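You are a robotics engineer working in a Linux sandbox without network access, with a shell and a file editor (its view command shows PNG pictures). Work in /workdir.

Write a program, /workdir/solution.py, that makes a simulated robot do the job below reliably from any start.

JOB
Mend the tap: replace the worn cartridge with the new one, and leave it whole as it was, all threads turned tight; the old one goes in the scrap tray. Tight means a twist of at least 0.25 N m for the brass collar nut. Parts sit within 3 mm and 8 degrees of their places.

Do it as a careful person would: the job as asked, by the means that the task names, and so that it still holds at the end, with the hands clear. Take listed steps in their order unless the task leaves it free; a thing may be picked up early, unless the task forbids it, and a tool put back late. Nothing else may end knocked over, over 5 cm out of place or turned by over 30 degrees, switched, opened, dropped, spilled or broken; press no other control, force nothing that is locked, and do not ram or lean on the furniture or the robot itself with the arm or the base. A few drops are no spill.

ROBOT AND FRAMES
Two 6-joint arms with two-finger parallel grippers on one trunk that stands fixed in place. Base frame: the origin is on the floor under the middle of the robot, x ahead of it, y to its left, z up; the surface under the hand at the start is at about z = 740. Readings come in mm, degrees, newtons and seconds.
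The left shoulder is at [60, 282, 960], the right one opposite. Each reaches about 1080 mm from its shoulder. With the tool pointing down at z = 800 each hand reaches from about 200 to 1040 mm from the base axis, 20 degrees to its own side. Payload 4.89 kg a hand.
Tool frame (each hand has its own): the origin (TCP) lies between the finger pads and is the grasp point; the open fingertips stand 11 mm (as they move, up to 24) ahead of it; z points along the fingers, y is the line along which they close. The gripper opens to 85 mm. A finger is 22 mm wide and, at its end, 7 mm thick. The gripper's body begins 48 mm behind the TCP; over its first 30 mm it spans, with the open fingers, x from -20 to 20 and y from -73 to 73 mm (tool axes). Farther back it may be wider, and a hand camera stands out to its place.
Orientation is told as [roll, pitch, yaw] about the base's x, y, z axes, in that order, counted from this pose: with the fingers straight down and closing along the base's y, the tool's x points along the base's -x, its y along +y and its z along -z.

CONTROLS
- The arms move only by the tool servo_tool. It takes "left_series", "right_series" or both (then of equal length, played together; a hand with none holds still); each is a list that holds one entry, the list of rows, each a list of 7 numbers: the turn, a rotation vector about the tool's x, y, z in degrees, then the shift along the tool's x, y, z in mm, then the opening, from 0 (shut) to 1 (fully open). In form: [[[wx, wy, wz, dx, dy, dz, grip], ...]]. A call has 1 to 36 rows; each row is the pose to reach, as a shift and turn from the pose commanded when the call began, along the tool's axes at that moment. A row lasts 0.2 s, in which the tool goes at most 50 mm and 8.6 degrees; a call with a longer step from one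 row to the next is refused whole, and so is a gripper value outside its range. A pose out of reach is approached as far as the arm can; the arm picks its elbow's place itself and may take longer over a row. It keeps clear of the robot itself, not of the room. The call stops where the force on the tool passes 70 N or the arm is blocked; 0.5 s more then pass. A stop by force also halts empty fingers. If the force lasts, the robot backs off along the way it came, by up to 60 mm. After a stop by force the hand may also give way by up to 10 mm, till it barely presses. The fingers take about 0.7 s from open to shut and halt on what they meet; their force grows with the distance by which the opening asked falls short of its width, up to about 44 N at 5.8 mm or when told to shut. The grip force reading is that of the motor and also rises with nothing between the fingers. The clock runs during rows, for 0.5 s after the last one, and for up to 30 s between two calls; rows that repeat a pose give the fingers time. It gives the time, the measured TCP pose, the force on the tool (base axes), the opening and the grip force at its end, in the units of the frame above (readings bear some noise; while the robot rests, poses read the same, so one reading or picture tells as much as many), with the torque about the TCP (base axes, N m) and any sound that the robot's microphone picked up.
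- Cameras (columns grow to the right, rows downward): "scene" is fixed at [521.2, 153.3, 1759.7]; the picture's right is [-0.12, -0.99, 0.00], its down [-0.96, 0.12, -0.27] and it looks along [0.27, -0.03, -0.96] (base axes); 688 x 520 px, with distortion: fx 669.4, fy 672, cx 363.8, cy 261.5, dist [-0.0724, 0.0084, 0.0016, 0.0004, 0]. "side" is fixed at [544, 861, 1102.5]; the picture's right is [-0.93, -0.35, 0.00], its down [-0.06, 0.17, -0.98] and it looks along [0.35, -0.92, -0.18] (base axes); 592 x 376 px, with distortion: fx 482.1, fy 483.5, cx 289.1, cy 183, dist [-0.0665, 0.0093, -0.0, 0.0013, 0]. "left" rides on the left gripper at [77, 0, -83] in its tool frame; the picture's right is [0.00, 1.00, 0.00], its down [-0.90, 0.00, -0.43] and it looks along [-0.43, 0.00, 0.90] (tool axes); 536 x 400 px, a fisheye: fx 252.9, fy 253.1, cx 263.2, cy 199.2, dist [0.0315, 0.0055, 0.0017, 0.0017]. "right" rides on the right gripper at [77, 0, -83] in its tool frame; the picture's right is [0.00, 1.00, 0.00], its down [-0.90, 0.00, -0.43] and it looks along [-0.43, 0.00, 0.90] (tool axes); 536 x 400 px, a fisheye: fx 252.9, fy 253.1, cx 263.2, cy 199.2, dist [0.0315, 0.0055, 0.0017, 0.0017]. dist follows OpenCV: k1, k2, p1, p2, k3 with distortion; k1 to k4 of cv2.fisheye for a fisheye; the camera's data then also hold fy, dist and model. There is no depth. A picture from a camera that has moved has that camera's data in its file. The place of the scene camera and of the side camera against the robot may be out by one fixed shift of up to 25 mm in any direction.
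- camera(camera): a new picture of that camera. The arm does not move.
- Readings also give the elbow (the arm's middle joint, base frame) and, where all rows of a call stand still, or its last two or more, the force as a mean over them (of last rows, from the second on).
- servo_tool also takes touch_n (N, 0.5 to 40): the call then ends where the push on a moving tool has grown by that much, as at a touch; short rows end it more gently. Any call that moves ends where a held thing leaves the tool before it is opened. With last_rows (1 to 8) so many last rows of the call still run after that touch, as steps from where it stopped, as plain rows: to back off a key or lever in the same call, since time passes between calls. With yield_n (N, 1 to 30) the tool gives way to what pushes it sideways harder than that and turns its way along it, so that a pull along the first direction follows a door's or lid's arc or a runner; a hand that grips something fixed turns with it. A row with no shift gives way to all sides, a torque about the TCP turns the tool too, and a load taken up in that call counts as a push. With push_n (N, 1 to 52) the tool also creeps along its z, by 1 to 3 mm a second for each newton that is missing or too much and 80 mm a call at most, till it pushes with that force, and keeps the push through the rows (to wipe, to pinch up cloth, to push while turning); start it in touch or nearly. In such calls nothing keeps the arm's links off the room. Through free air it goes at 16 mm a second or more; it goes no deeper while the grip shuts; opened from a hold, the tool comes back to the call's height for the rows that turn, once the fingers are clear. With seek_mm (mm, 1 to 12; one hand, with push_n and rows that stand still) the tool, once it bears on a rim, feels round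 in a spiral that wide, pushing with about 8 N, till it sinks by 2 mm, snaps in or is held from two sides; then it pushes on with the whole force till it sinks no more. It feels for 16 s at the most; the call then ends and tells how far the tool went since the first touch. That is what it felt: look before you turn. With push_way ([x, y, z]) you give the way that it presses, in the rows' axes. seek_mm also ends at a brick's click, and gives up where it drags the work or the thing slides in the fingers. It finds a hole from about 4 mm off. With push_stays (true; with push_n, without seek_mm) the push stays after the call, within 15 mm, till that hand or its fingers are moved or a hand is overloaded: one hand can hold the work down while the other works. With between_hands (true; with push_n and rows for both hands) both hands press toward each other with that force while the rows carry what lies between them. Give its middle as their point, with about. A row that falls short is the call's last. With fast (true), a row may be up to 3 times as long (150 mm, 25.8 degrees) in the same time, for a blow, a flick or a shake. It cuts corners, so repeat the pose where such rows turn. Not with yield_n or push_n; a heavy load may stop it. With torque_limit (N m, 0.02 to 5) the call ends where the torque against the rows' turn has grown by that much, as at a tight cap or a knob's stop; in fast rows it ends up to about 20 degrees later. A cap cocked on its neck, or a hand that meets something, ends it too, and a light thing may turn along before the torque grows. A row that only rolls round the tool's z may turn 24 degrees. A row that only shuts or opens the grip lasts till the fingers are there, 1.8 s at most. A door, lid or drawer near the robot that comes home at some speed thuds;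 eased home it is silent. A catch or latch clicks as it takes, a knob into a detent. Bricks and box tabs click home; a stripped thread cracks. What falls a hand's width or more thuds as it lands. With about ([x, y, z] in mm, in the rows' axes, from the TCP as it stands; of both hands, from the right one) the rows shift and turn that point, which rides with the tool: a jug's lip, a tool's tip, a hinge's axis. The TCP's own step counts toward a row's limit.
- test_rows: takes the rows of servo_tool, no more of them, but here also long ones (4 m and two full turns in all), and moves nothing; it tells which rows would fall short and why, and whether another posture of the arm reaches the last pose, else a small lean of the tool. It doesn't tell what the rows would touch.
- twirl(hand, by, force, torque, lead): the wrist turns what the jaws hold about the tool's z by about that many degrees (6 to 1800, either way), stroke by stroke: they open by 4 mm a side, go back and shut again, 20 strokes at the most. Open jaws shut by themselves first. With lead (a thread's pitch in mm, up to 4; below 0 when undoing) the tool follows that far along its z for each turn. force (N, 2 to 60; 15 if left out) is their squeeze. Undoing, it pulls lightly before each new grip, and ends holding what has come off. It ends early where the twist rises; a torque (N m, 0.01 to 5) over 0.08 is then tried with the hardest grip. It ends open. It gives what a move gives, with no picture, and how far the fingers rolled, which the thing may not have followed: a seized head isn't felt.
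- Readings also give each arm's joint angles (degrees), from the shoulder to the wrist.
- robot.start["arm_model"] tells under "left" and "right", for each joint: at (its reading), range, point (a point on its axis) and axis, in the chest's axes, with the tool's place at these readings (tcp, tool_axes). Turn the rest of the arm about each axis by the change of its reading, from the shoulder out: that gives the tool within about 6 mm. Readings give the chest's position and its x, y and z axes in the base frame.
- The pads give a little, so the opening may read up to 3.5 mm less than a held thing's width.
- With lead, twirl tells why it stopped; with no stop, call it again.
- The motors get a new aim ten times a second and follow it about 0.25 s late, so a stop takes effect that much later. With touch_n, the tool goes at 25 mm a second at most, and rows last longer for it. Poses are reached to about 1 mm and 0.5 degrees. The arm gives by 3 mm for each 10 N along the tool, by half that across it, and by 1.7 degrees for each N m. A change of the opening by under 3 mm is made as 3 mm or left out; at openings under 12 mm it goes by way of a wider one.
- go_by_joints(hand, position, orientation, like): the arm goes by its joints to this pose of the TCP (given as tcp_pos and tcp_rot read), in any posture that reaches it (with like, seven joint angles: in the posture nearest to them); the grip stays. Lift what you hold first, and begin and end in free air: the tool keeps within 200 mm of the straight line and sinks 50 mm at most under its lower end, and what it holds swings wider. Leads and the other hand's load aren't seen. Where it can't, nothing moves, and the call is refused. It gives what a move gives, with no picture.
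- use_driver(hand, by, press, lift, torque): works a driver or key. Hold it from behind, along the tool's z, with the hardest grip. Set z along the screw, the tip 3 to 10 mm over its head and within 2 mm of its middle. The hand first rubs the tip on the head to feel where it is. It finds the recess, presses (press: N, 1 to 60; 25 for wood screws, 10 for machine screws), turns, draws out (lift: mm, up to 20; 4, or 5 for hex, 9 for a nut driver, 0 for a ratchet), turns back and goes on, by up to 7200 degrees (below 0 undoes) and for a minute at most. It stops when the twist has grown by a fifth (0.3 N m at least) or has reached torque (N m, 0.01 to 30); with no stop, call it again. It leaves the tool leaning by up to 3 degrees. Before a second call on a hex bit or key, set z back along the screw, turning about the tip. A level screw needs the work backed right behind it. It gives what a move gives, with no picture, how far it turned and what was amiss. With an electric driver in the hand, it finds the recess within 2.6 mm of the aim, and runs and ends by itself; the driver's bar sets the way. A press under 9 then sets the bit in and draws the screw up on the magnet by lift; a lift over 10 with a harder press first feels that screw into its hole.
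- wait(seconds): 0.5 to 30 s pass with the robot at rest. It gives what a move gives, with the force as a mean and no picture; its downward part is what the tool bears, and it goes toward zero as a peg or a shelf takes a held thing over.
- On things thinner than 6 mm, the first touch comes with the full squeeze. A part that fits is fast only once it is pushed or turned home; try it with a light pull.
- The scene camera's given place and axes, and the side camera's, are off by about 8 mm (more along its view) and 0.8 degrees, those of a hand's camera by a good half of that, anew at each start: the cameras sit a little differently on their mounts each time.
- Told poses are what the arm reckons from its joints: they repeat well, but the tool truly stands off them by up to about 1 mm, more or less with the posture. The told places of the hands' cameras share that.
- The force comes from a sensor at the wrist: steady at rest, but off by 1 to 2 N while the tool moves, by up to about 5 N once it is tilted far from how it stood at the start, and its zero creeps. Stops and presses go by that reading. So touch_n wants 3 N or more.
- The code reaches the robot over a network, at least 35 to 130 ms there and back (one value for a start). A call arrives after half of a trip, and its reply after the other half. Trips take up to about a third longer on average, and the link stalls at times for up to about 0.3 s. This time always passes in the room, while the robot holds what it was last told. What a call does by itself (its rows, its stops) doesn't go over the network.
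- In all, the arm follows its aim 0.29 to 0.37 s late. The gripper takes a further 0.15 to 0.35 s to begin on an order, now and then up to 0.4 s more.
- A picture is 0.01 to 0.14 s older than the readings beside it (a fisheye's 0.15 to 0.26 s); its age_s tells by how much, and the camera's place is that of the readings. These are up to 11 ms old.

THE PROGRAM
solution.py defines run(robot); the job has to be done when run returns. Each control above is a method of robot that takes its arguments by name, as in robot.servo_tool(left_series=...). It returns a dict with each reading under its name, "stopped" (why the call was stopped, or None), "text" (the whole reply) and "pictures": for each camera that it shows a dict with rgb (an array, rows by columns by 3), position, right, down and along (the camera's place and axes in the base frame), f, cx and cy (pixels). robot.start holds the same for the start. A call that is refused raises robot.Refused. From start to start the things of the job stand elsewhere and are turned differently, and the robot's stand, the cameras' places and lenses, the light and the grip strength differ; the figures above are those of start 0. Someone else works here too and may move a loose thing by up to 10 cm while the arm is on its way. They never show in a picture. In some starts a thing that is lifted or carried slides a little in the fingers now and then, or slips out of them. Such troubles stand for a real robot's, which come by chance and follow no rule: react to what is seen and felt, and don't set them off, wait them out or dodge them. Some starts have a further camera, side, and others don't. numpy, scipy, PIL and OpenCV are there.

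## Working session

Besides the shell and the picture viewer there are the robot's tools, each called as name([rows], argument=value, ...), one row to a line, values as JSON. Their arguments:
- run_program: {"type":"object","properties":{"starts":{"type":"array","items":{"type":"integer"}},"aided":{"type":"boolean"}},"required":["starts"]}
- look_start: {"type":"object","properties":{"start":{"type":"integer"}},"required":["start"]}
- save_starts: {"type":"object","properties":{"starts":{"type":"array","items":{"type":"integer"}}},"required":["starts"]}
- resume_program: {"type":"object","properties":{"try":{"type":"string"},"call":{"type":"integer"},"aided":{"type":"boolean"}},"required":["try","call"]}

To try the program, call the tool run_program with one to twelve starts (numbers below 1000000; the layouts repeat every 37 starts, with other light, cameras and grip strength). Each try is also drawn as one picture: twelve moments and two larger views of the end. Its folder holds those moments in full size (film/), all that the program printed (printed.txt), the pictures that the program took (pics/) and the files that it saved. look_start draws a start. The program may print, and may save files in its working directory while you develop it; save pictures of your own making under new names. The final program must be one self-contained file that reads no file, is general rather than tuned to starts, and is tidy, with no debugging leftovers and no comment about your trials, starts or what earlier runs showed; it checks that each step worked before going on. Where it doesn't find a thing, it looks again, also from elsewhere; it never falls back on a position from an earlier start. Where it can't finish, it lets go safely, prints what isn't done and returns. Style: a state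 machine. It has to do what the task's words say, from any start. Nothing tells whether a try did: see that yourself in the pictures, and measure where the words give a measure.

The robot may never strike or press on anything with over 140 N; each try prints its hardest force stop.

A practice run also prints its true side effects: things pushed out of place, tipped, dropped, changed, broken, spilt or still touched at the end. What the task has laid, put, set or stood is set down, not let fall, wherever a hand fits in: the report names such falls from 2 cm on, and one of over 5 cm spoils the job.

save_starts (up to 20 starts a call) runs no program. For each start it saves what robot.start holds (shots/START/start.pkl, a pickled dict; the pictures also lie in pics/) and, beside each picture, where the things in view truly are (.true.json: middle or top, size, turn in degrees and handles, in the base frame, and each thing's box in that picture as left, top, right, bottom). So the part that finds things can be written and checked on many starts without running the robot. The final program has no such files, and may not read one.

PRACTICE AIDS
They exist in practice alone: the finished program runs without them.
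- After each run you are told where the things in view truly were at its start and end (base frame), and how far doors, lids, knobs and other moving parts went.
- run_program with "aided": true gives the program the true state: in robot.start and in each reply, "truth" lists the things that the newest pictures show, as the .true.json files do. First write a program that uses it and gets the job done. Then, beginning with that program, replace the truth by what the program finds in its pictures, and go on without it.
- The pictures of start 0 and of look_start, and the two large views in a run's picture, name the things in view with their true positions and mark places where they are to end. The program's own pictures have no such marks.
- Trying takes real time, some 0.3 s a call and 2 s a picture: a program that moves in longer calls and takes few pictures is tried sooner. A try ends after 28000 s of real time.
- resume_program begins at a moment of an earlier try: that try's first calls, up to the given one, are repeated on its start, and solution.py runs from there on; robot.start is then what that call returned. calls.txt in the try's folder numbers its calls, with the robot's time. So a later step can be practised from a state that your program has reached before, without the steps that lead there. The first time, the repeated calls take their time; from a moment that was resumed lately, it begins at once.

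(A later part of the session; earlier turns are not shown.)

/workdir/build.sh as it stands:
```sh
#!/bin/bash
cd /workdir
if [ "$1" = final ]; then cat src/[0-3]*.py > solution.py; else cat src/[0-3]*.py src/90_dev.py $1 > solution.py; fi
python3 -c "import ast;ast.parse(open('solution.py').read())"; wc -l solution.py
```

```bash
cd /workdir && ./build.sh final; python3 tmp/lint.py; wc solution.py; cat solution.py | sed -n 1,520p
```

```text
1400 solution.py
long []
blank3 [] trail []
unused ['_', '__init__', '__post_init__']
warm 12; white 2; grey 10; brown 3; bench 10; red dot 2; blue dot 2; plain 4; red 6; pink 3; blue 5; brass 6; not red 1; not pink 4; not blue 1; not warm 7;  1400  7979 66025 solution.py
"""Mend a mixer tap: strip it, swap its cartridge and build it up again.

Lengths are in mm, angles in degrees, forces in N.  The frame of a thing stands on
its foot with z up; its spout, handle or lug points along -x.  A hand of the same
yaw thus closes across that feature and has its camera on that side.
"""
import itertools
import math
from dataclasses import dataclass
from enum import Enum, auto

import cv2
import numpy as np
from scipy.optimize import least_squares
from scipy.spatial.transform import Rotation

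BENCH_Z = 740.0
TRAVEL_Z = BENCH_Z + 186    # a hand at this height clears the tap with all that it holds
CAMERA_ARM = 77.0           # how far a hand's camera stands out from the hand's axis
FINGERTIP = 23.6            # how far the nearly shut fingertips stand ahead of the hand's pose
PINCH = 15.6                # how far the point of the pads that grips stands ahead of it
FULL_OPENING = 85.0
UP = np.array([0.0, 0.0, 1.0])


def rotation(axes, angles):
    return Rotation.from_euler(axes, angles, degrees=True).as_matrix()


def wrap(angle, period=360.0):
    return (angle + period / 2) % period - period / 2


def heading(yaw):
    return np.array([math.cos(math.radians(yaw)), math.sin(math.radians(yaw))])


def bearing(vector):
    return math.degrees(math.atan2(vector[1], vector[0]))


def at(xy, z):
    return np.array([xy[0], xy[1], z], float)


def turned(xy, yaw):
    return np.asarray(xy) @ rotation("z", yaw)[:2, :2].T


def length(vectors):
    return np.linalg.norm(vectors, axis=-1)


def lack(given, wanted):
    return np.maximum(wanted - given, 0)


def ramp(values, low, high):
    return np.clip((values - low) / (high - low), 0.0, 1.0)


# ---------------------------------------------------------------------------- seeing

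def colour_classes(image):
    """How much each pixel is of each colour (0 to 1), judged against the green bench."""
    red, green, blue = cv2.split(image)
    on_bench = (green > 1.02 * np.maximum(red, blue)) & (green > 30)
    bench = np.median(image[on_bench] if on_bench.any() else image.reshape(-1, 3), axis=0)
    red, green, blue = cv2.split((image / np.maximum(bench, 1) + 0.05).astype(np.float32))
    redness, blueness = np.log(red / green), np.log(blue / green)
    classes = {
        "red": ramp(redness, 0.6, 1.1) * ramp(redness + blueness, 0.3, 0.7),
        "pink": ramp(redness, 0.3, 0.55) * ramp(redness + blueness, 0.3, 0.5),
        "blue": ramp(blueness, 0.2, 0.45) * ramp(blueness - redness, 0.1, 0.4),
        "brass": ramp(-blueness, 0.15, 0.45) * ramp(redness, 0.15, 0.3) * ramp(-redness, -1.3, -1.0),
    }
    not_green = np.maximum(ramp(redness, 0.08, 0.2), ramp(image[..., 0], 235, 250))
    classes["warm"] = not_green * (1 - classes["red"])
    classes["white"] = classes["warm"] * ramp(green, 0.6, 1.1)
    classes["grey"] = classes["warm"] * (1 - classes["brass"])
    classes["brown"] = classes["warm"] * ramp(redness - blueness, 0.25, 0.5)
    classes["bench"] = (1 - not_green) * (1 - classes["blue"]) * ramp(green, 0.08, 0.2)
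    tint = np.log((red + 0.4) / (blue + 0.4))
    tint -= cv2.GaussianBlur(tint, (0, 0), 6)
    classes["red dot"] = ramp(tint, 0.04, 0.18) * ramp(redness, 0.3, 0.5)
    classes["blue dot"] = ramp(-tint, 0.04, 0.18) * ramp(blueness - redness, -0.1, 0.1)
    classes["plain"] = 1 - ramp(abs(tint), 0.08, 0.2)
    classes.update({f"not {colour}": 1 - classes[colour] for colour in ("red", "pink", "blue", "warm")})
    return classes


class View:
    """A picture and its camera; trim corrects the camera's told place (mm) and axes (degrees)."""

    def __init__(self, picture, trim=np.zeros(6)):
        self.picture = picture
        self.image = cv2.GaussianBlur(np.asarray(picture["rgb"], np.float32), (0, 0), 0.7)
        self.classes = colour_classes(self.image)
        self.set_trim(trim)

    def set_trim(self, trim):
        told = np.column_stack([self.picture[axis] for axis in ("right", "down", "along")])
        self.position = np.asarray(self.picture["position"]) + told @ trim[:3]
        self.axes = told @ Rotation.from_rotvec(trim[3:], degrees=True).as_matrix()

    def project(self, points):
        """The pixels (column, row) of points of the base frame."""
        lens = self.picture
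        local = (points - self.position) @ self.axes
        depth = np.maximum(local[..., 2], 1e-3)
        x, y = local[..., 0] / depth, local[..., 1] / depth
        radius = np.hypot(x, y) + 1e-9
        k = list(lens.get("dist", ())) + [0.0] * 5
        if lens.get("model") == "fisheye":
            angle = np.arctan(radius)
            scale = angle * np.polyval([k[3], k[2], k[1], k[0], 1], angle ** 2) / radius
            x, y = x * scale, y * scale
        else:
            r2 = np.minimum(radius ** 2, 2.0)
            scale = np.polyval([k[4], k[1], k[0], 1], r2)
            x, y = (x * scale + 2 * k[2] * x * y + k[3] * (r2 + 2 * x * x),
                    y * scale + 2 * k[3] * x * y + k[2] * (r2 + 2 * y * y))
        return np.stack([lens["cx"] + lens["f"] * x, lens["cy"] + lens.get("fy", lens["f"]) * y], -1)

    def colour_at(self, colour, points):
        return sample(self.classes[colour], self.project(points))


def sample(image, pixels):
    """The image's values at a two-dimensional array of pixels; 0 outside of it."""
    return cv2.remap(image, pixels.astype(np.float32), None, cv2.INTER_LINEAR)


def grid(centre, reach, step, z=0.0):
    """Points of a level square about centre."""
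    ticks = step * np.arange(-round(reach / step), round(reach / step) + 1)
    x, y = np.meshgrid(centre[0] + ticks, centre[1] + ticks)
    return np.dstack([x, y, np.full(x.shape, z)])


def disc(inner, outer, x0=0.0, y0=0.0):
    return lambda x, y: (np.hypot(x - x0, y - y0) >= inner) & (np.hypot(x - x0, y - y0) <= outer)


def strip(start, end, half_width, y0=0.0, slope=0.0):
    return lambda x, y: (x >= start) & (x <= end) & (abs(y - y0 - slope * x) <= half_width)


def border(half_x, half_y, width):
    return lambda x, y: abs(np.maximum(abs(x) - half_x, abs(y) - half_y) - width / 2) <= width / 2


@dataclass
class Look:
    """What a thing looks like: level patches (height, shape, colour) within a radius."""
    radius: float
    period: float           # the turn after which it looks the same; 0 if it is round
    patches: list
    gain: float = 1.0       # makes up for patches that never agree fully


@dataclass
class Sighting:
    xy: np.ndarray
    yaw: float = 0.0
    score: float = 0.0


TAP_LOOK = Look(125, 360, [
    (6, strip(-52, 52, 67), "warm"), (62, strip(-117, -65, 10), "warm"), (145, strip(-80, 15, 9), "warm"),
    (0, strip(60, 72, 75), "bench"), (0, strip(-72, -60, 75), "bench"),
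    (0, strip(-60, 60, 6, 81), "bench"), (0, strip(-60, 60, 6, -81), "bench")])
LEAFLET_LOOK = Look(245, 360, [
    (0, strip(3, 25, 200), "warm"), (0, strip(-20, -3, 200), "bench"),
    (0, strip(0, 20, 10, 228), "not warm"), (0, strip(0, 20, 10, -228), "not warm")])
TRAY_LOOK = Look(115, 180, [
    (22, strip(-68, 68, 53), "pink"), (22, border(65, 50, 6), "red"), (22, border(76, 61, 10), "not red")])
LEVER_LOOK = Look(22, 360, [
    (23, disc(0, 2, 4, 4), "red dot"), (23, disc(0, 2, 4, -4), "blue dot"), (23, disc(4, 6, 4, 4), "plain"),
    (23, disc(4, 6, 4, -4), "plain"), (23, disc(11, 19), "plain")])
LEVER_FLIPPED_LOOK = Look(66, 360, [
    (24, disc(0, 22, -38), "outline"), (24, disc(0, 6, -38), "outline"), (24, disc(8, 20, -38), "grey"),
    (7, strip(-18, 47, 11.5), "outline"), (7, strip(-10, 44, 8), "grey")])
LEVER_SIDE_LOOKS = {side: Look(63, 360, [
    (34, strip(-55, -22, 11.5, 5 * side), "outline"), (40, strip(-51, -25, 9, 5 * side), "grey"),
    (34, strip(-56, -52, 10, 5 * side), "outline"), (30, strip(-24, -20, 5, 11 * side), "outline"),
    (30, strip(-17, 40, 3.3, slope=-side / 13), "outline"), (30, strip(-15, 38, 2, slope=-side / 13), "grey")],
    gain=2.4) for side in (-1, 1)}
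DOME_LOOK = Look(33, 0, [(28, disc(15, 24), "grey"), (19, disc(0, 27), "outline"), (31, disc(0, 14), "outline")])
DOME_FLIPPED_LOOK = Look(33, 0, [
    (32, disc(20, 24), "not warm"), (32, disc(0, 26.5), "outline"), (1, disc(0, 14), "outline"),
    (2, disc(15, 19), "grey")], gain=1.5)
DOME_EDGE_LOOK = Look(42, 180, [
    (27, strip(-16, 16, 25), "outline"), (48, strip(-12, 12, 14), "grey"),
    (9, strip(22, 28, 20), "not warm"), (9, strip(-28, -22, 20), "not warm"),
    (9, strip(-12, 12, 3, 36), "not warm"), (9, strip(-12, 12, 3, -36), "not warm")])
RING_LOOK = Look(24, 0, [(7, disc(13, 17), "red"), (7, disc(0, 17.3), "outline"), (7, disc(0, 13), "outline")])
RING_EDGE_LOOK = Look(28, 180, [
    (28, strip(-3, 3, 15), "red"), (17, strip(8, 14, 17), "not pink"), (17, strip(-14, -8, 17), "not pink"),
    (9, disc(0, 3, 0, 23), "not pink"), (9, disc(0, 3, 0, -23), "not pink"), (22, strip(-4, 4, 17), "outline")])
NUT_LOOK = Look(30, 0, [
    (17, disc(14, 24), "brass"), (17, disc(0, 24.2), "outline"), (17, disc(0, 13.3), "outline"),
    (17, disc(0, 20.5), "no outline")])
NUT_FLIPPED_LOOK = Look(30, 0, [
    (12, disc(14, 24), "brass"), (17, disc(0, 24.2), "outline"), (2, disc(0, 13.3), "outline"),
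    (17, disc(0, 20.5), "outline")])
NUT_EDGE_LOOK = Look(32, 180, [(40, strip(-7, 7, 20), "brass"), (30, strip(-8.5, 8.5, 24), "outline")])
NEW_LOOK = Look(34, 0, [
    (32, disc(13, 18), "blue"), (51, disc(0, 12), "white"), (68, disc(0, 4), "warm"), (25, disc(26, 32), "not blue")])
NEW_LYING_LOOK = Look(56, 360, [
    (28, strip(-13, 13, 14), "blue"), (26, strip(20, 31, 10), "grey"), (22, strip(35, 50, 3), "warm")])
WORN_LOOK = Look(24, 0, [
    (40, disc(0, 16), "brown"), (51, disc(6, 11), "grey"), (68, disc(0, 4), "brass"), (34, disc(0, 17.5), "outline")])
WORN_LYING_LOOK = Look(56, 360, [
    (28, strip(-13, 13, 14), "brown"), (20, strip(-18, 18, 17.5), "outline"), (20, strip(18, 33, 12.5), "outline"),
    (22, strip(20, 50, 3), "warm")])


def edge_field(image):
    """The edges of an image as two maps: strength times cosine and sine of twice their direction."""
    down, right = np.gradient(np.atleast_3d(image), axis=(0, 1))
    return np.array([(right ** 2 - down ** 2).sum(axis=2), (2 * right * down).sum(axis=2)], np.float32)


def evidence(view, kind, points):
    """Maps of what a patch of that kind looks for, over a level grid of points."""
    if "outline" not in kind:
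        return [view.colour_at(kind, points)]
    field = edge_field(np.log(sample(view.image, view.project(points)) + 25))
    return field / (np.hypot(*field) + 0.004)


def agreement(maps, mask, kind):
    """How well a patch agrees with the maps at each place; about 1 where it fits."""
    kernels = edge_field(cv2.GaussianBlur(mask, (0, 0), 0.7)) if "outline" in kind else mask[None]
    kernels = kernels / np.linalg.norm(kernels, axis=0).sum()
    share = np.clip(sum(cv2.filter2D(layer, -1, kernel) for layer, kernel in zip(maps, kernels)), 0, 1)
    return {"outline": share / 0.7, "no outline": 1 - share}.get(kind, share)


def match(view, look, centre, reach, step, foot_z, yaws=None, shun=()):
    """The best place of a look within reach of centre, away from the obstacles to shun."""
    places = grid(centre, reach + look.radius, step)
    maps = [evidence(view, kind, places + UP * (foot_z + height)) for height, _, kind in look.patches]
    allowed = np.abs(places[..., :2] - centre).max(axis=-1) <= reach
    for obstacle in shun:
        allowed &= obstacle.beside(places[..., :2]) > 8
    if yaws is None:
        yaws = np.arange(0, look.period or 1, 7.5)
    best = Sighting(np.array(centre, float))
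    for yaw in yaws:
        local = grid((0, 0), look.radius, step) @ rotation("z", yaw)
        score = look.gain * allowed.astype(np.float32)
        for layers, (_, shape, kind) in zip(maps, look.patches):
            score *= agreement(layers, shape(local[..., 0], local[..., 1]).astype(np.float32), kind)
        peak = np.unravel_index(score.argmax(), score.shape)
        if np.cbrt(score[peak]) > best.score:
            best = Sighting(places[peak][:2], wrap(yaw), float(np.cbrt(score[peak])))
    return best


def spot(view, look, centre, reach, foot_z, shun=()):
    """Match a look roughly over the whole area, then finely at the best place."""
    rough = match(view, look, centre, reach, max(1.0, look.radius / 35), foot_z, shun=shun)
    return match(view, look, rough.xy, 4, 1.0, foot_z, rough.yaw + np.arange(-6, 7, 1.5) if look.period else None)


def arc(radius, z, start=0.0, end=360.0, x0=0.0, y0=0.0):
    """An edge: rows of a point and a second point just beside it, about 1 mm apart."""
    count = max(12, round(radius * math.radians(end - start)))
    angles = np.radians(np.linspace(start, end, count, endpoint=False))[:, None] + [0.0, 0.01]
    return np.dstack([x0 + radius * np.cos(angles), y0 + radius * np.sin(angles), np.full(angles.shape, z)])


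def line(start, end, spacing=1.0):
    start, end = np.array(start, float), np.array(end, float)
    shares = np.linspace(0, 1, round(length(end - start) / spacing))[:, None] + [0.0, 0.001]
    return start + shares[..., None] * (end - start)


def outline(half_x, half_y, z, spacing):
    x, y = 0.8 * half_x, 0.8 * half_y
    return np.vstack([line((side * half_x, -y, z), (side * half_x, y, z), spacing) for side in (-1, 1)]
                     + [line((-x, side * half_y, z), (x, side * half_y, z), spacing) for side in (-1, 1)])


def edge_normals(view, edges):
    pixels = view.project(edges)
    tangents = pixels[:, 1] - pixels[:, 0]
    return pixels[:, 0], tangents[:, ::-1] * [1, -1] / length(tangents)[:, None]


def contrast(view, pixels, normals):
    return length(sample(view.image, pixels + 0.6 * normals) - sample(view.image, pixels - 0.6 * normals))


def trace(view, placed, start, spread, reaches=(4.0, 2.5, 1.5)):
    """Fit the edges placed(values) to the picture, from start +- spread.

    Gives the values and the share of the edges that the picture bears out.
    """
    start = values = np.array(start, float)
    for reach in reaches:
        pixels, normals = edge_normals(view, placed(values))
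        offsets = np.arange(-reach, reach + 0.01, 0.1)
        strength = contrast(view, pixels[:, None] + offsets[:, None] * normals[:, None], normals[:, None])
        best = (strength * (1 - 0.3 * (offsets / reach) ** 2)).argmax(axis=1)
        found = pixels + offsets[best, None] * normals
        weights = ramp(strength[np.arange(len(best)), best], 3, 15) * (abs(offsets[best]) < reach - 0.15)

        def misses(guess):
            return ((view.project(placed(guess)[:, 0]) - found) * normals).sum(axis=1)

        values = least_squares(lambda guess: np.r_[weights * misses(guess), 0.5 * (guess - start) / spread],
                               values, loss="cauchy", f_scale=reach / 3).x
    return values, float(np.mean((weights > 0.3) & (abs(misses(values)) < 0.8)))


def trace_upright(view, edges, guess, foot_z, turn=20.0):
    """Sharpen the sighting of a thing that stands upright at a known height."""
    def placed(values):
        return edges @ rotation("z", values[2]).T + at(values[:2], foot_z)

    values, share = trace(view, placed, [*guess.xy, guess.yaw], np.array([3.0, 3.0, turn]))
    return Sighting(values[:2], values[2], share)


def lug_sighting(view, xy):
    """The yaw of the upright new cartridge, from its light lug; the score is 1 if nothing else is like it."""
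    yaws = np.arange(360)
    rim = np.array([[at(xy - radius * heading(yaw), BENCH_Z + 36) for radius in (17.5, 18.5, 19.5)] for yaw in yaws])
    lightness = np.log(sample(view.image, view.project(rim))[..., 0].mean(axis=1) + 25)

    def sector(start, end):
        return np.mean([np.roll(lightness, -shift) for shift in range(start, end + 1)], axis=0)

    peaks = (sector(-5, 5) + sector(-9, 9)) / 2 - np.maximum(sector(-26, -14), sector(14, 26))
    yaw = float(peaks.argmax())
    rival = peaks[abs(wrap(yaws - yaw)) > 25].max()
    return Sighting(xy, wrap(yaw), 1 - max(rival, 0.03) / max(peaks.max(), 0.03))


def shows_chamfer(view, xy):
    """Whether a close view of the stop ring shows the chamfer of its underside, by a glint or a wider bore."""
    def placed(values):
        return np.vstack([arc(13, 0) * values[2] / 13, arc(17, 0) * values[3] / 17]) + at(values[:2], BENCH_Z + 8)

    (x, y, bore, _), _ = trace(view, placed, [*xy, 13.3, 17.5], 3.0)
    far = bearing((x, y) - view.position[:2])

    def lightness(*radii):
        rim = [[at((x, y) + radius * heading(far + turn), BENCH_Z + 8) for turn in range(-60, 61, 4)]
               for radius in radii]
        return sample(view.image, view.project(np.array(rim)))[..., 1:].mean(axis=2).max(axis=0)

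    glint = lightness(12.5, 13, 13.5, 14) - lightness(11.25, 15.25)
    return glint.max() > 9 or bore > 13.25


def fit_trim(marks):
    """The camera trim under which the marks, one fixed point as each view placed it, agree.

    Gives the trim, the point and the worst miss in pixels.
    """
    pixels = [view.project(mark) for view, mark in marks.items()]
    middle = np.mean(list(marks.values()), axis=0)

    def misses(values):
        for view in marks:
            view.set_trim(values[:6])
        seen = [view.project(at(values[6:], middle[2])) for view in marks]
        return np.r_[np.ravel(np.subtract(seen, pixels)) / 0.3, values[:3] / 4.0, values[3:6] / 0.4]

    values = least_squares(misses, np.r_[np.zeros(6), middle[:2]]).x
    worst = 0.3 * abs(misses(values)[:-6]).max()
    return values[:6], values[6:], worst


PLATE_EDGES = outline(55, 70, 6, 2.0)
DOT_EDGES = np.vstack([arc(2, 23, x0=4, y0=side) for side in (-4, 4)])
DOME_EDGES = np.vstack([arc(14, 31.5), arc(27, 19)])
RING_EDGES = np.vstack([arc(13, 8), arc(17.5, 8)])
NUT_EDGES = np.vstack([arc(13.3, 17), arc(24.2, 17)])
CARTRIDGE_EDGES = np.vstack([arc(17.5, 36), arc(12.5, 51)])


# ---------------------------------------------------------------------------- moving

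class Dropped(Exception):
    """The hand has lost what it held."""


class Blocked(Exception):
    """A move was stopped on its way."""


class Stuck(Exception):
    """The job cannot go on."""


def pose_at(xy, z, yaw=0.0, lean=0.0, roll=0.0):
    """A pose with the fingers down; a lean above 0 lowers the camera's side."""
    return np.array([xy[0], xy[1], z, roll, -lean, yaw])


def tool_axes(pose):
    return rotation("xyz", pose[3:]) @ np.diag([-1.0, 1.0, -1.0])


def at_height(pose, z):
    return np.r_[pose[:2], z, pose[3:]]


def drawn_back(pose, distance):
    return np.r_[pose[:3] - distance * tool_axes(pose)[:, 2], pose[3:]]


def pinching(xy, height, yaw, lean, roll=0.0):
    """The pose in which the pads grip a point at that height over the bench."""
    return drawn_back(pose_at(xy, BENCH_Z + height, yaw, lean, roll), PINCH)


def steps(start, goal, step, turn=8.0):
    way = goal - start
    count = max(1, math.ceil(length(way[:3]) / step), math.ceil(length(way[3:]) / turn))
    return list(np.linspace(start, goal, count + 1)[1:])


def hand_points(opening):
    """Points on the fingers, body and camera of a hand, in its tool frame."""
    gap = opening / 2
    levels = [(22, 11, gap, gap + 7), (5, 11, gap, gap + 10), (-15, 14, gap, gap + 18),
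              (-35, 18, gap, min(gap + 38, 73)), (-48, 20, 0, 70), (-72, 20, 0, 70), (-85, 38, 0, 45),
              (-130, 40, 0, 40)]
    points = [(x, side * y, z) for z, half, inner, outer in levels
              for x in (-half, 0, half) for y in np.linspace(inner, outer, 4) for side in (-1, 1)]
    return np.array(points + [(x, y, -68) for x in (55, 77, 99) for y in (-22, 0, 22)])


class Arm:
    """One arm.  Poses are [x, y, z, roll, pitch, yaw]; aim is the one last commanded."""

    SPAN = 814.0            # from the shoulder to the first joint of the wrist, all but stretched
    OFFSET = 134.0          # of the wrist from the plane of the forearm
    WRIST = 100.0           # from that joint to the hand's axis
    HAND = 242.0            # from there to the hand's pose

    def __init__(self, robot, side):
        self.robot, self.side = robot, side
        self.mirror = 1 if side == "left" else -1
        self.pivot = np.add(robot.start["chest position"], robot.start["arm_model"][side]["point"][0])
        self.rest = self.pivot + [320, 60 * self.mirror, 120]
        self.trim = np.zeros(6)
        self.opening = FULL_OPENING
        self.held_width = None
        self.sounds = []
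        self.read(robot.start)
        self.aim = self.pose

    def read(self, reply):
        self.joints = reply[f"{self.side}_joint angles"]
        self.width = reply[f"{self.side}_width"]
        self.stopped = reply.get("stopped") or ""
        if reply.get("heard"):
            self.sounds.append(reply["heard"])
        self.pose = np.r_[reply[f"{self.side}_tcp_pos"], reply[f"{self.side}_tcp_rot"]]
        wound = (self.joints[6] - self.joints[0]) * self.mirror
        self.pose[5] = wound + wrap(self.pose[5] - wound)

    def azimuth(self, xy):
        return bearing(xy - self.pivot[:2])

    def wrist(self, pose):
        """The middles of the wrist's last two joints and of its first."""
        fingers = tool_axes(pose)[:, 2]
        last = pose[:3] - self.HAND * fingers
        offset = self.mirror * self.OFFSET / max(length(last[:2] - self.pivot[:2]), self.OFFSET)
        outward = heading(self.azimuth(last[:2]) + math.degrees(math.asin(offset)))
        cos, sin = heading(bearing([-fingers[2], fingers[:2] @ outward]))
        second = last - self.WRIST * at(cos * outward, sin)
        return np.array([last, second, second + at(turned(outward, 90), 0) * self.mirror * self.OFFSET])

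    def spare_reach(self, pose):
        """By how much the stretched arm would reach beyond a pose."""
        span = self.wrist(pose)[2] - self.pivot
        return math.sqrt(self.SPAN ** 2 - span[2] ** 2) - length(span[:2])

    def nearest(self, pose):
        return pose + np.r_[min(0.0, self.spare_reach(pose)) * heading(self.azimuth(pose[:2])), np.zeros(4)]

    def play(self, poses, **guard):
        axes = tool_axes(self.aim)
        rows = [np.r_[Rotation.from_matrix(axes.T @ tool_axes(pose)).as_rotvec(degrees=True),
                      (pose[:3] - self.aim[:3]) @ axes, self.opening / FULL_OPENING].tolist() for pose in poses]
        self.read(self.robot.servo_tool(**{f"{self.side}_series": [rows]}, **guard))
        way, short = poses[-1] - self.aim, poses[-1] - self.pose
        if not self.stopped and (length(short[:3]) > 20 or length(short[3:]) > 10):
            self.stopped = "fell short"
        if "row's line" in self.stopped and way.any():
            self.aim = self.aim + way * ((self.pose - self.aim) @ way) / (way @ way)
        elif self.stopped or "push_n" in guard:
            self.aim = self.pose
        else:
            self.aim = poses[-1]
        self.check_hold()

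    def check_hold(self):
        if self.held_width and (self.width < self.held_width - 5 or "left the tool" in self.stopped):
            self.held_width, self.aim = None, self.pose
            raise Dropped

    def follow(self, poses, **guard):
        """Go through the poses; tells whether nothing stopped the hand."""
        while poses:
            count = sum(length(pose[3:] - self.aim[3:]) < 170 for pose in poses[:36])
            self.play(poses[:count], **guard)
            if self.stopped:
                return False
            poses = poses[count:]
        return True
```

```bash
cd /workdir && sed -n 520,960p solution.py
```

```text
        return True

    def go(self, poses, **guard):
        if not self.follow(poses, **guard):
            raise Blocked

    def move(self, goal, step=40.0, turn=8.0, **guard):
        return self.follow(steps(self.aim, goal, step, turn), **guard)

    def rise(self, by, step=40.0, **guard):
        return self.move(at_height(self.aim, self.aim[2] + by), step, **guard)

    def feel_down(self, z, force=5.0, step=2.0):
        """Sink to z or until the hand bears on something with that force; gives the height reached."""
        self.move(at_height(self.aim, z), step, touch_n=force)
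        return self.pose[2]

    def press(self, force, poses):
        """Push down with that force through the poses, then rise by more than the arm has given way."""
        self.play(poses, push_n=force, push_way=(-UP @ tool_axes(self.aim)).tolist())
        self.rise(0.7 * force, 8.0)
        self.aim = self.pose

    def travel(self, goal):
        """Rise to the height of a pose, then go to it, or as near to it as the arm reaches."""
        if self.aim[2] < goal[2] - 1:
            self.go(steps(self.aim, self.nearest(at_height(self.aim, goal[2])), 40.0))
        self.go([self.nearest(pose) for pose in steps(self.aim, self.nearest(goal), 40.0)])

    def settle(self):
        """Command the aim outright, which rids it of the errors that relative moves gather."""
        self.read(self.robot.go_by_joints(hand=self.side, position=self.aim[:3].tolist(),
                                          orientation=wrap(self.aim[3:]).tolist(), like=list(self.joints)))
        self.aim = np.r_[self.aim[:5], self.pose[5] + wrap(self.aim[5] - self.pose[5])]
        self.check_hold()

    def park(self):
        self.travel(np.r_[self.rest, np.zeros(3)])

    def open_to(self, opening):
        self.opening, self.held_width = opening, None
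        self.play([self.aim])

    def grip(self, width, tolerance=3.0):
        """Shut the fingers; tells whether they hold something of that width."""
        self.open_to(0.0)
        if abs(self.width - width) < tolerance:
            self.held_width = min(width, self.width)
        return self.held_width is not None

    def twirl(self, **settings):
        self.held_width = None
        self.read(self.robot.twirl(hand=self.side, **settings))
        self.aim = self.pose
        self.opening = min(self.width, FULL_OPENING)

    def look(self):
        self.play([self.aim])
        return View(self.robot.camera(camera=self.side)["pictures"][self.side], self.trim)

    def look_down_at(self, xy, yaw=None, z=TRAVEL_Z):
        yaw = self.azimuth(xy) if yaw is None else yaw
        self.travel(pose_at(xy + CAMERA_ARM * heading(yaw), z, yaw))
        return self.look()


# ---------------------------------------------------------------------------- the parts

class Place(Enum):
    TAP = "on the tap"
    BENCH = "on the bench"
    TRAY = "in the scrap tray"
    HAND = "in the hand"


ANY_WAY = tuple(range(-180, 180, 10))
ACROSS = (0, 180)


@dataclass
class Swing:
    """A turn in the hand that stands a fallen part up, or tips it so far that it settles on its foot."""
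    heights: tuple          # of the point gripped: as the part lies, and after a quarter turn
    leans: tuple            # of the hand, from and to
    roll: float = 0.0       # of the hand at the end
    width: float = None     # at the point gripped, unless the part is also carried by that


@dataclass(eq=False)
class Lie:
    """A way in which a part rests on the bench.  On its side, a round part has its top towards +x."""
    look: Look
    height: float
    width: float            # between the fingers that carry it
    hold: float             # height of the upright hand that grips it
    twists: tuple = ANY_WAY  # yaws of the hand, less its own, at which it can be gripped
    swing: Swing = None
    spine: tuple = (0, 0)   # from and to which x it stretches, less its radius
    grip_x: float = 0.0     # where it is gripped to be carried


@dataclass(eq=False)
class Part:
    name: str
    lies: list              # the upright one first
    edges: np.ndarray
    seat: float             # height of its foot over the bench when it sits on the tap
    radius: float
    feeler: float           # opening at which the fingertips bear on its top
    entry: float            # if it catches higher than this over its seat, it has missed
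    push_fit: bool = False
    snaps: bool = False
    place: Place = Place.TAP
    home_z: float = None    # the height of its foot as felt before it came off
    xy: np.ndarray = None
    yaw: float = 0.0
    twist: float = 0.0      # the yaw, less its own, and the lean of the hand that holds it
    lean: float = 0.0
    tumbled: bool = False   # whether it may have turned over in a fall
    measured: bool = False  # whether its place is known well enough for it to be fitted

    def __post_init__(self):
        self.upright = self.lie = self.lies[0]

    @property
    def extent(self):
        return self.radius + max(map(abs, self.lie.spine))

    def spine(self):
        return self.xy + np.linspace(*self.lie.spine, 7)[:, None] * heading(self.yaw)

    def top_points(self):
        """Where fingertips can be set on it, the best places first."""
        beside = [self.xy + 0.4 * self.radius * heading(yaw) for yaw in range(0, 360, 60)]
        return list(self.spine()[[0, 6, 3]]) if any(self.lie.spine) else [self.xy] + beside

    def grip_pose(self, xy, yaw):
        """The pose of the hand that holds it, were it resting on the bench there."""
        height = self.lie.hold - PINCH + 9 * abs(heading(self.lean)[1])
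        return pinching(xy + self.lie.grip_x * heading(yaw), height, yaw + self.twist, self.lean)


def tap_parts():
    """Lever, dome cover, stop ring, collar nut, worn cartridge and new cartridge."""
    lever = [Lie(LEVER_LOOK, 23, 44, 25, (0, -20, 20, 160, 180, 200), spine=(-65, 0)),
             Lie(LEVER_FLIPPED_LOOK, 25, 44, 34, ANY_WAY, Swing((13, 60), (-65, 68), width=27), (-38, 27), -38)]
    lever += [Lie(look, 44, 10, 30, ACROSS, Swing((18, 19), (0, 0), -50 * side), (-38, 27))
              for side, look in LEVER_SIDE_LOOKS.items()]
    dome = [Lie(DOME_LOOK, 31, 54, 24),
            Lie(DOME_FLIPPED_LOOK, 32, 54, 30, ANY_WAY, Swing((22, 27), (-71, 60))),
            Lie(DOME_EDGE_LOOK, 54, 54, 38, ACROSS, Swing((27, 16), (-40, 40)))]
    ring = [Lie(RING_LOOK, 8, 33.6, 24.5),
            Lie(RING_EDGE_LOOK, 34, 33.6, 30, ACROSS, Swing((17, 4), (-25, 25))),
            Lie(RING_LOOK, 8, 33.6, 24.5, ANY_WAY, Swing((12, 17), (-60, 60)))]
    nut = [Lie(NUT_LOOK, 17, 48.4, 24),
           Lie(NUT_FLIPPED_LOOK, 17, 48.4, 24, ANY_WAY, Swing((13, 24), (-65, 58))),
           Lie(NUT_EDGE_LOOK, 48, 48.4, 36, ACROSS, Swing((24, 9), (-35, 35)))]
    worn = [Lie(WORN_LOOK, 70, 25, 62.5), Lie(WORN_LYING_LOOK, 38, 36, 28, ACROSS, spine=(0, 34))]
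    new = [Lie(NEW_LOOK, 70, 25, 62.5),
           Lie(NEW_LYING_LOOK, 38, 36, 28, ACROSS, Swing((17.5, 18), (-48, 40)), (0, 34))]
    return [
        Part("lever", lever, DOT_EDGES, seat=121, radius=22, feeler=20, entry=10.5, push_fit=True, snaps=True),
        Part("dome cover", dome, DOME_EDGES, seat=88, radius=27, feeler=28, entry=12, push_fit=True, snaps=True),
        Part("stop ring", ring, RING_EDGES, seat=105, radius=17, feeler=28, entry=8),
        Part("collar nut", nut, NUT_EDGES, seat=88, radius=24, feeler=34, entry=13),
        Part("worn cartridge", worn, CARTRIDGE_EDGES, seat=66, radius=20, feeler=0, entry=30, push_fit=True),
        Part("new cartridge", new, CARTRIDGE_EDGES, seat=66, radius=20, feeler=0, entry=30, push_fit=True,
             place=Place.BENCH),
    ]


@dataclass
class Obstacle:
    """All within a radius of a level line, between two heights over the bench."""
    start: np.ndarray
    end: np.ndarray
    radius: float
    top: float
    bottom: float = -math.inf

    def beside(self, xy):
        way = self.end - self.start
        share = np.clip((xy - self.start) @ way / max(way @ way, 1e-9), 0, 1)
        return length(xy - self.start - share[..., None] * way) - self.radius

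    def distance(self, points):
        heights = points[:, 2] - BENCH_Z
        return np.max([self.beside(points[:, :2]), heights - self.top, self.bottom - heights], axis=0).min()


# ---------------------------------------------------------------------------- the job

class State(Enum):
    SURVEY = auto()
    GAUGE = auto()
    CHOOSE = auto()
    TAKE_OFF = auto()
    LAY_DOWN = auto()
    SCRAP = auto()
    FIND = auto()
    CHECK_FACE = auto()
    STAND_UP = auto()
    PICK_UP = auto()
    DRAG_CLEAR = auto()
    FIT = auto()
    TIGHTEN = auto()
    CHECK_SEAT = auto()
    RECOVER = auto()
    LET_GO = auto()
    WITHDRAW = auto()
    END = auto()


MISSING = 3.5               # a part is not on the tap if the fingertips get this far below its top
NUT_PITCH = 1.5
NUT_THREAD = 5.0            # how far the nut sinks from resting on its thread to tight
NUT_TORQUE = 0.6            # N m
STROKE = 300.0              # turn of the wrist with one grip on the nut
PUSH = 52.0                 # force that takes a push fit home
LEAN_CHOICES = (0, -20, 20, -35, 35, -50)
SWING_WAYS = (65, 50, 78)   # yaws off the arm's line at which a far leaning hand clears its own wrist
UPRIGHT_FAVOUR = 0.08       # how much better another lie has to match before it is believed
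PATIENCE = 30               # choices that one step of the plan may take


def winding_cost(wound):
    return 2 * lack(125, wound) + 200 * lack(162, wound)


class Repair:
    def __init__(self, robot):
        self.robot = robot
        self.arms = [Arm(robot, side) for side in ("left", "right")]
        self.arm = self.fitter = self.scrapper = self.arms[0]   # the arm at work, for the tap, for the tray
        self.parts = tap_parts()
        self.lever, self.dome, self.ring, self.nut, self.worn, self.new = self.parts
        covers = [self.lever, self.dome, self.ring, self.nut]
        self.plan = ([(part, Place.BENCH) for part in covers] + [(self.worn, Place.TRAY), (self.new, Place.TAP)]
                     + [(part, Place.TAP) for part in reversed(covers)])
        self.part, self.goal = self.plan[0]
        self.scene = self.tap = self.tray = self.leaflet = None
        self.choices = 0            # made for the present step of the plan
        self.false_taps = []        # places that looked like the tap from afar only
        self.taken_spots = []       # (place, radius) where nothing more is to be laid down
        self.vain_poses = []        # from which the part in turn could not be taken
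        self.laid_for_swing = None  # where the fallen part was put to be stood up

    def run(self):
        handlers = {
            State.SURVEY: self.survey, State.GAUGE: self.gauge, State.CHOOSE: self.choose,
            State.TAKE_OFF: self.take_off, State.LAY_DOWN: self.lay_down, State.SCRAP: self.scrap,
            State.FIND: self.find, State.CHECK_FACE: self.check_face, State.STAND_UP: self.stand_up,
            State.PICK_UP: self.pick_up, State.DRAG_CLEAR: self.drag_clear, State.FIT: self.fit,
            State.TIGHTEN: self.tighten, State.CHECK_SEAT: self.check_seat, State.RECOVER: self.recover,
            State.LET_GO: self.let_go, State.WITHDRAW: self.withdraw,
        }
        ways_out = {State.LET_GO: State.WITHDRAW, State.WITHDRAW: State.END}
        state = State.SURVEY
        while state is not State.END:
            try:
                state = handlers[state]()
            except Dropped:
                print(f"The {self.part.name} slipped out of the fingers.")
                state = ways_out.get(state, State.RECOVER)
            except Blocked:
                print(f"The {self.arm.side} arm met something on its way.")
                state = ways_out.get(state, State.WITHDRAW if state in (State.SURVEY, State.GAUGE) else State.CHOOSE)
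            except (Stuck, self.robot.Refused) as trouble:
                print(f"Cannot go on: {trouble}.")
                state = ways_out.get(state, State.LET_GO)
        for part, goal in self.plan:
            print(f"Not done: {part.name} to be put {goal.value}.")
        if not self.plan:
            print("The tap is mended.")

    # ------------------------------------------------------------------------ states

    def survey(self):
        """Find the tap roughly, and choose the arm that reaches it best."""
        self.scene = self.look_over_bench()
        middle = np.array([700.0, 0.0])
        self.tap = match(self.scene, TAP_LOOK, middle, 650, 5, BENCH_Z, np.arange(-60, 61, 5), self.false_taps)
        self.arm = self.fitter = max(self.arms, key=lambda arm: arm.spare_reach(pose_at(self.tap.xy, TRAVEL_Z)))
        return State.GAUGE

    def gauge(self):
        """Measure the tap, and with it the cameras, on the two dots of the lever; then place all else."""
        arm, foot_z = self.arm, BENCH_Z + self.lever.seat
        views = [arm.look_down_at(self.tap.xy, self.tap.yaw, TRAVEL_Z + 100)]
        tap = match(views[0], TAP_LOOK, self.tap.xy, 80, 2.5, BENCH_Z, self.tap.yaw + np.arange(-14, 15, 2))
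        views.append(arm.look_down_at(tap.xy, tap.yaw))
        for turn in (-50, -100, 100, 50, 0):
            arm.travel(pose_at(tap.xy, TRAVEL_Z, tap.yaw + turn))
            views.append(arm.look())
        marks = {}
        for view in views:
            hub = match(view, LEVER_LOOK, tap.xy, 35, 0.5, foot_z, [tap.yaw])
            if hub.score > 0.65:
                hub = trace_upright(view, DOT_EDGES, hub, foot_z)
                marks[view] = at(hub.xy + 4 * heading(hub.yaw), foot_z + self.lever.upright.height)
        trim, mark, worst = fit_trim(marks) if len(marks) > 3 else (None, None, math.inf)
        if worst > 2.0:
            self.false_taps.append(Obstacle(self.tap.xy, self.tap.xy, 20 * len(self.false_taps) - 8, 0))
            if len(self.false_taps) > 5:
                raise Stuck("the tap is not to be found")
            return State.SURVEY
        views[0].set_trim(trim)
        arm.trim, tap.xy = trim, mark - 4 * heading(tap.yaw)
        tap.yaw = trace_upright(views[0], PLATE_EDGES, tap, BENCH_Z).yaw
        tap.xy = mark - 4 * heading(tap.yaw)
        self.scene.position += at(tap.xy - self.tap.xy, 0)
        self.tap, self.scrapper = tap, arm
        self.tray = match(self.scene, TRAY_LOOK, tap.xy, 650, 6, BENCH_Z)
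        self.new.xy = match(self.scene, NEW_LOOK, tap.xy, 450, 2.5, BENCH_Z).xy
        self.leaflet = match(self.scene, LEAFLET_LOOK, tap.xy, 300, 5, BENCH_Z, tap.yaw + np.arange(-40, 41, 2.5))
        return State.CHOOSE

    def choose(self):
        """Pick the next state from where the part in turn is and where it has to go."""
        if not self.plan:
            return State.WITHDRAW
        self.part, self.goal = part, goal = self.plan[0]
        self.choices += 1
        if self.choices > PATIENCE:
            raise Stuck(f"the {part.name} will not go {goal.value}")
        if part.place is not Place.HAND:
            return State.TAKE_OFF if part.place is Place.TAP else State.FIND
        if goal is Place.TRAY and self.arm is self.scrapper and not part.lean:
            return State.SCRAP
        if goal is Place.TAP and self.arm is self.fitter and part.measured:
            return State.FIT
        return State.LAY_DOWN

    def take_off(self):
        """Pull the part off the tap; the nut is unscrewed first."""
        arm, part = self.use(self.fitter), self.part
        foot_z = self.feel_foot()
        if part.home_z is None:
            if abs(foot_z - BENCH_Z - part.seat) > 5:
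                raise Stuck(f"the {part.name} is not felt on the tap")
            part.home_z = foot_z
        elif foot_z < part.home_z - MISSING:
            return State.RECOVER
        self.straddle(foot_z)
        if not (arm.grip(part.upright.width, 5.0) and (part is not self.nut or self.unscrew())
                and arm.rise(min(30, TRAVEL_Z - arm.aim[2]), 2.5)):
            arm.open_to(part.upright.width + 20)
            return State.CHOOSE
        part.place, part.lie, part.twist, part.lean, part.measured = Place.HAND, part.upright, 0.0, 0.0, False
        self.new.home_z = self.worn.home_z
        return State.CHOOSE

    def lay_down(self):
        """Set the part on a bare spot in reach of the arm that needs it next, or where it can be stood up."""
        part = self.part
        fallen = part.lie is not part.upright and part is not self.worn
        xy, yaw = self.swing_spot() if fallen else self.bare_spot()
        self.laid_for_swing = Sighting(xy, yaw) if fallen else None
        pose = self.unwound(part.grip_pose(xy, yaw))
        self.carry(pose)
        if not self.set_down(pose):
            self.taken_spots.append((xy, 30))
            return State.CHOOSE
        part.xy, part.yaw = xy, yaw
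        return self.step_done() if self.goal is Place.BENCH and not fallen else State.CHOOSE

    def scrap(self):
        """Set the worn cartridge in the tray, unless that has gone or the other arm reaches it much better."""
        self.find_tray()
        over = pose_at(self.tray.xy, BENCH_Z + 100)
        self.scrapper = max(self.arms, key=lambda arm: min(arm.spare_reach(over), -55) + 30 * (arm is self.arm))
        if self.arm is not self.scrapper:
            return State.CHOOSE
        pose = self.tray_pose(self.arm)
        self.carry(pose)
        floor = grid(self.tray.xy, 40, 2, BENCH_Z + 20)
        moved = self.arm.look().colour_at("bench", floor).mean() > 0.15
        if (not moved or self.choices > 4) and self.set_down(pose):
            self.part.xy = self.tray.xy
        return State.CHOOSE

    def find(self):
        """Look for the loose part, from straight above where the arm reaches, and see how it lies."""
        part = self.part
        best = None
        for count, xy in enumerate(self.likely_places()):
            best = max(filter(None, [best, self.look_for_part(xy)]), key=lambda found: found[0].score)
            as_left = best[1].look is part.lie.look and length(best[0].xy - part.xy) < 25
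            if best[0].score > (0.5 if as_left else 0.78 - 0.012 * count):
                break
        else:
            if best[0].score < 0.58:
                raise Stuck(f"the {part.name} is not to be found")
        seen, lie, view = best
        part.lie, part.xy, part.yaw, part.measured = lie, seen.xy, seen.yaw if lie.look.period else part.yaw, False
        if self.goal is Place.TRAY and self.in_tray(view):
            part.place = Place.TRAY
            return self.step_done()
        arm = self.use(self.picker(part.xy))
        if not arm.trim.any():
            self.trim_camera()
            return State.CHOOSE
        if lie is part.upright:
            self.measure(view, seen)
            if part is self.ring and part.tumbled:
                return State.CHECK_FACE
        elif self.lies_for_swing():
            return State.STAND_UP
        if self.goal is Place.BENCH and part.measured and length(part.xy - self.tray.xy) > 110:
            return self.step_done()
        return State.PICK_UP

    def check_face(self):
        """Look closely which face of the fallen stop ring is up; without room for that, it is moved first."""
        arm, part = self.arm, self.part
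        poses = [pose_at(part.xy, BENCH_Z + 42, arm.azimuth(part.xy) + turn) for turn in (65, 30, 0)]
        arm.opening, part.measured = part.lie.width + 22, False
        if any(map(self.hindrance, poses)):
            return State.PICK_UP
        self.approach(poses[0], 0)
        if any(arm.move(pose) and shows_chamfer(arm.look(), part.xy) for pose in poses):
            part.lie = part.lies[-1]
            return State.STAND_UP if self.lies_for_swing() else State.PICK_UP
        part.tumbled = False
        return State.CHOOSE

    def stand_up(self):
        """Swing a fallen part back onto its foot; a further try is made a little way off."""
        arm, part, swing = self.arm, self.part, self.part.lie.swing
        width = swing.width or part.lie.width
        self.laid_for_swing = None
        self.taken_spots.append((part.xy, -80))
        start = self.unwound(pinching(part.xy, swing.heights[0], part.yaw, swing.leans[0]))
        tilts = np.linspace((swing.leans[0], 0), (swing.leans[1], swing.roll), 22)
        heights = [12 + abs(heading(length(tilt - tilts[0]))) @ swing.heights for tilt in tilts]
        arm.opening = width + 20
        arm.travel(at_height(start, TRAVEL_Z))
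        arm.settle()
        arm.move(start, 5.0, touch_n=6)
        if arm.pose[2] < start[2] + 6 and arm.grip(width):
            arm.go([pinching(part.xy, height, start[5], *tilt) for height, tilt in zip(heights, tilts)])
```

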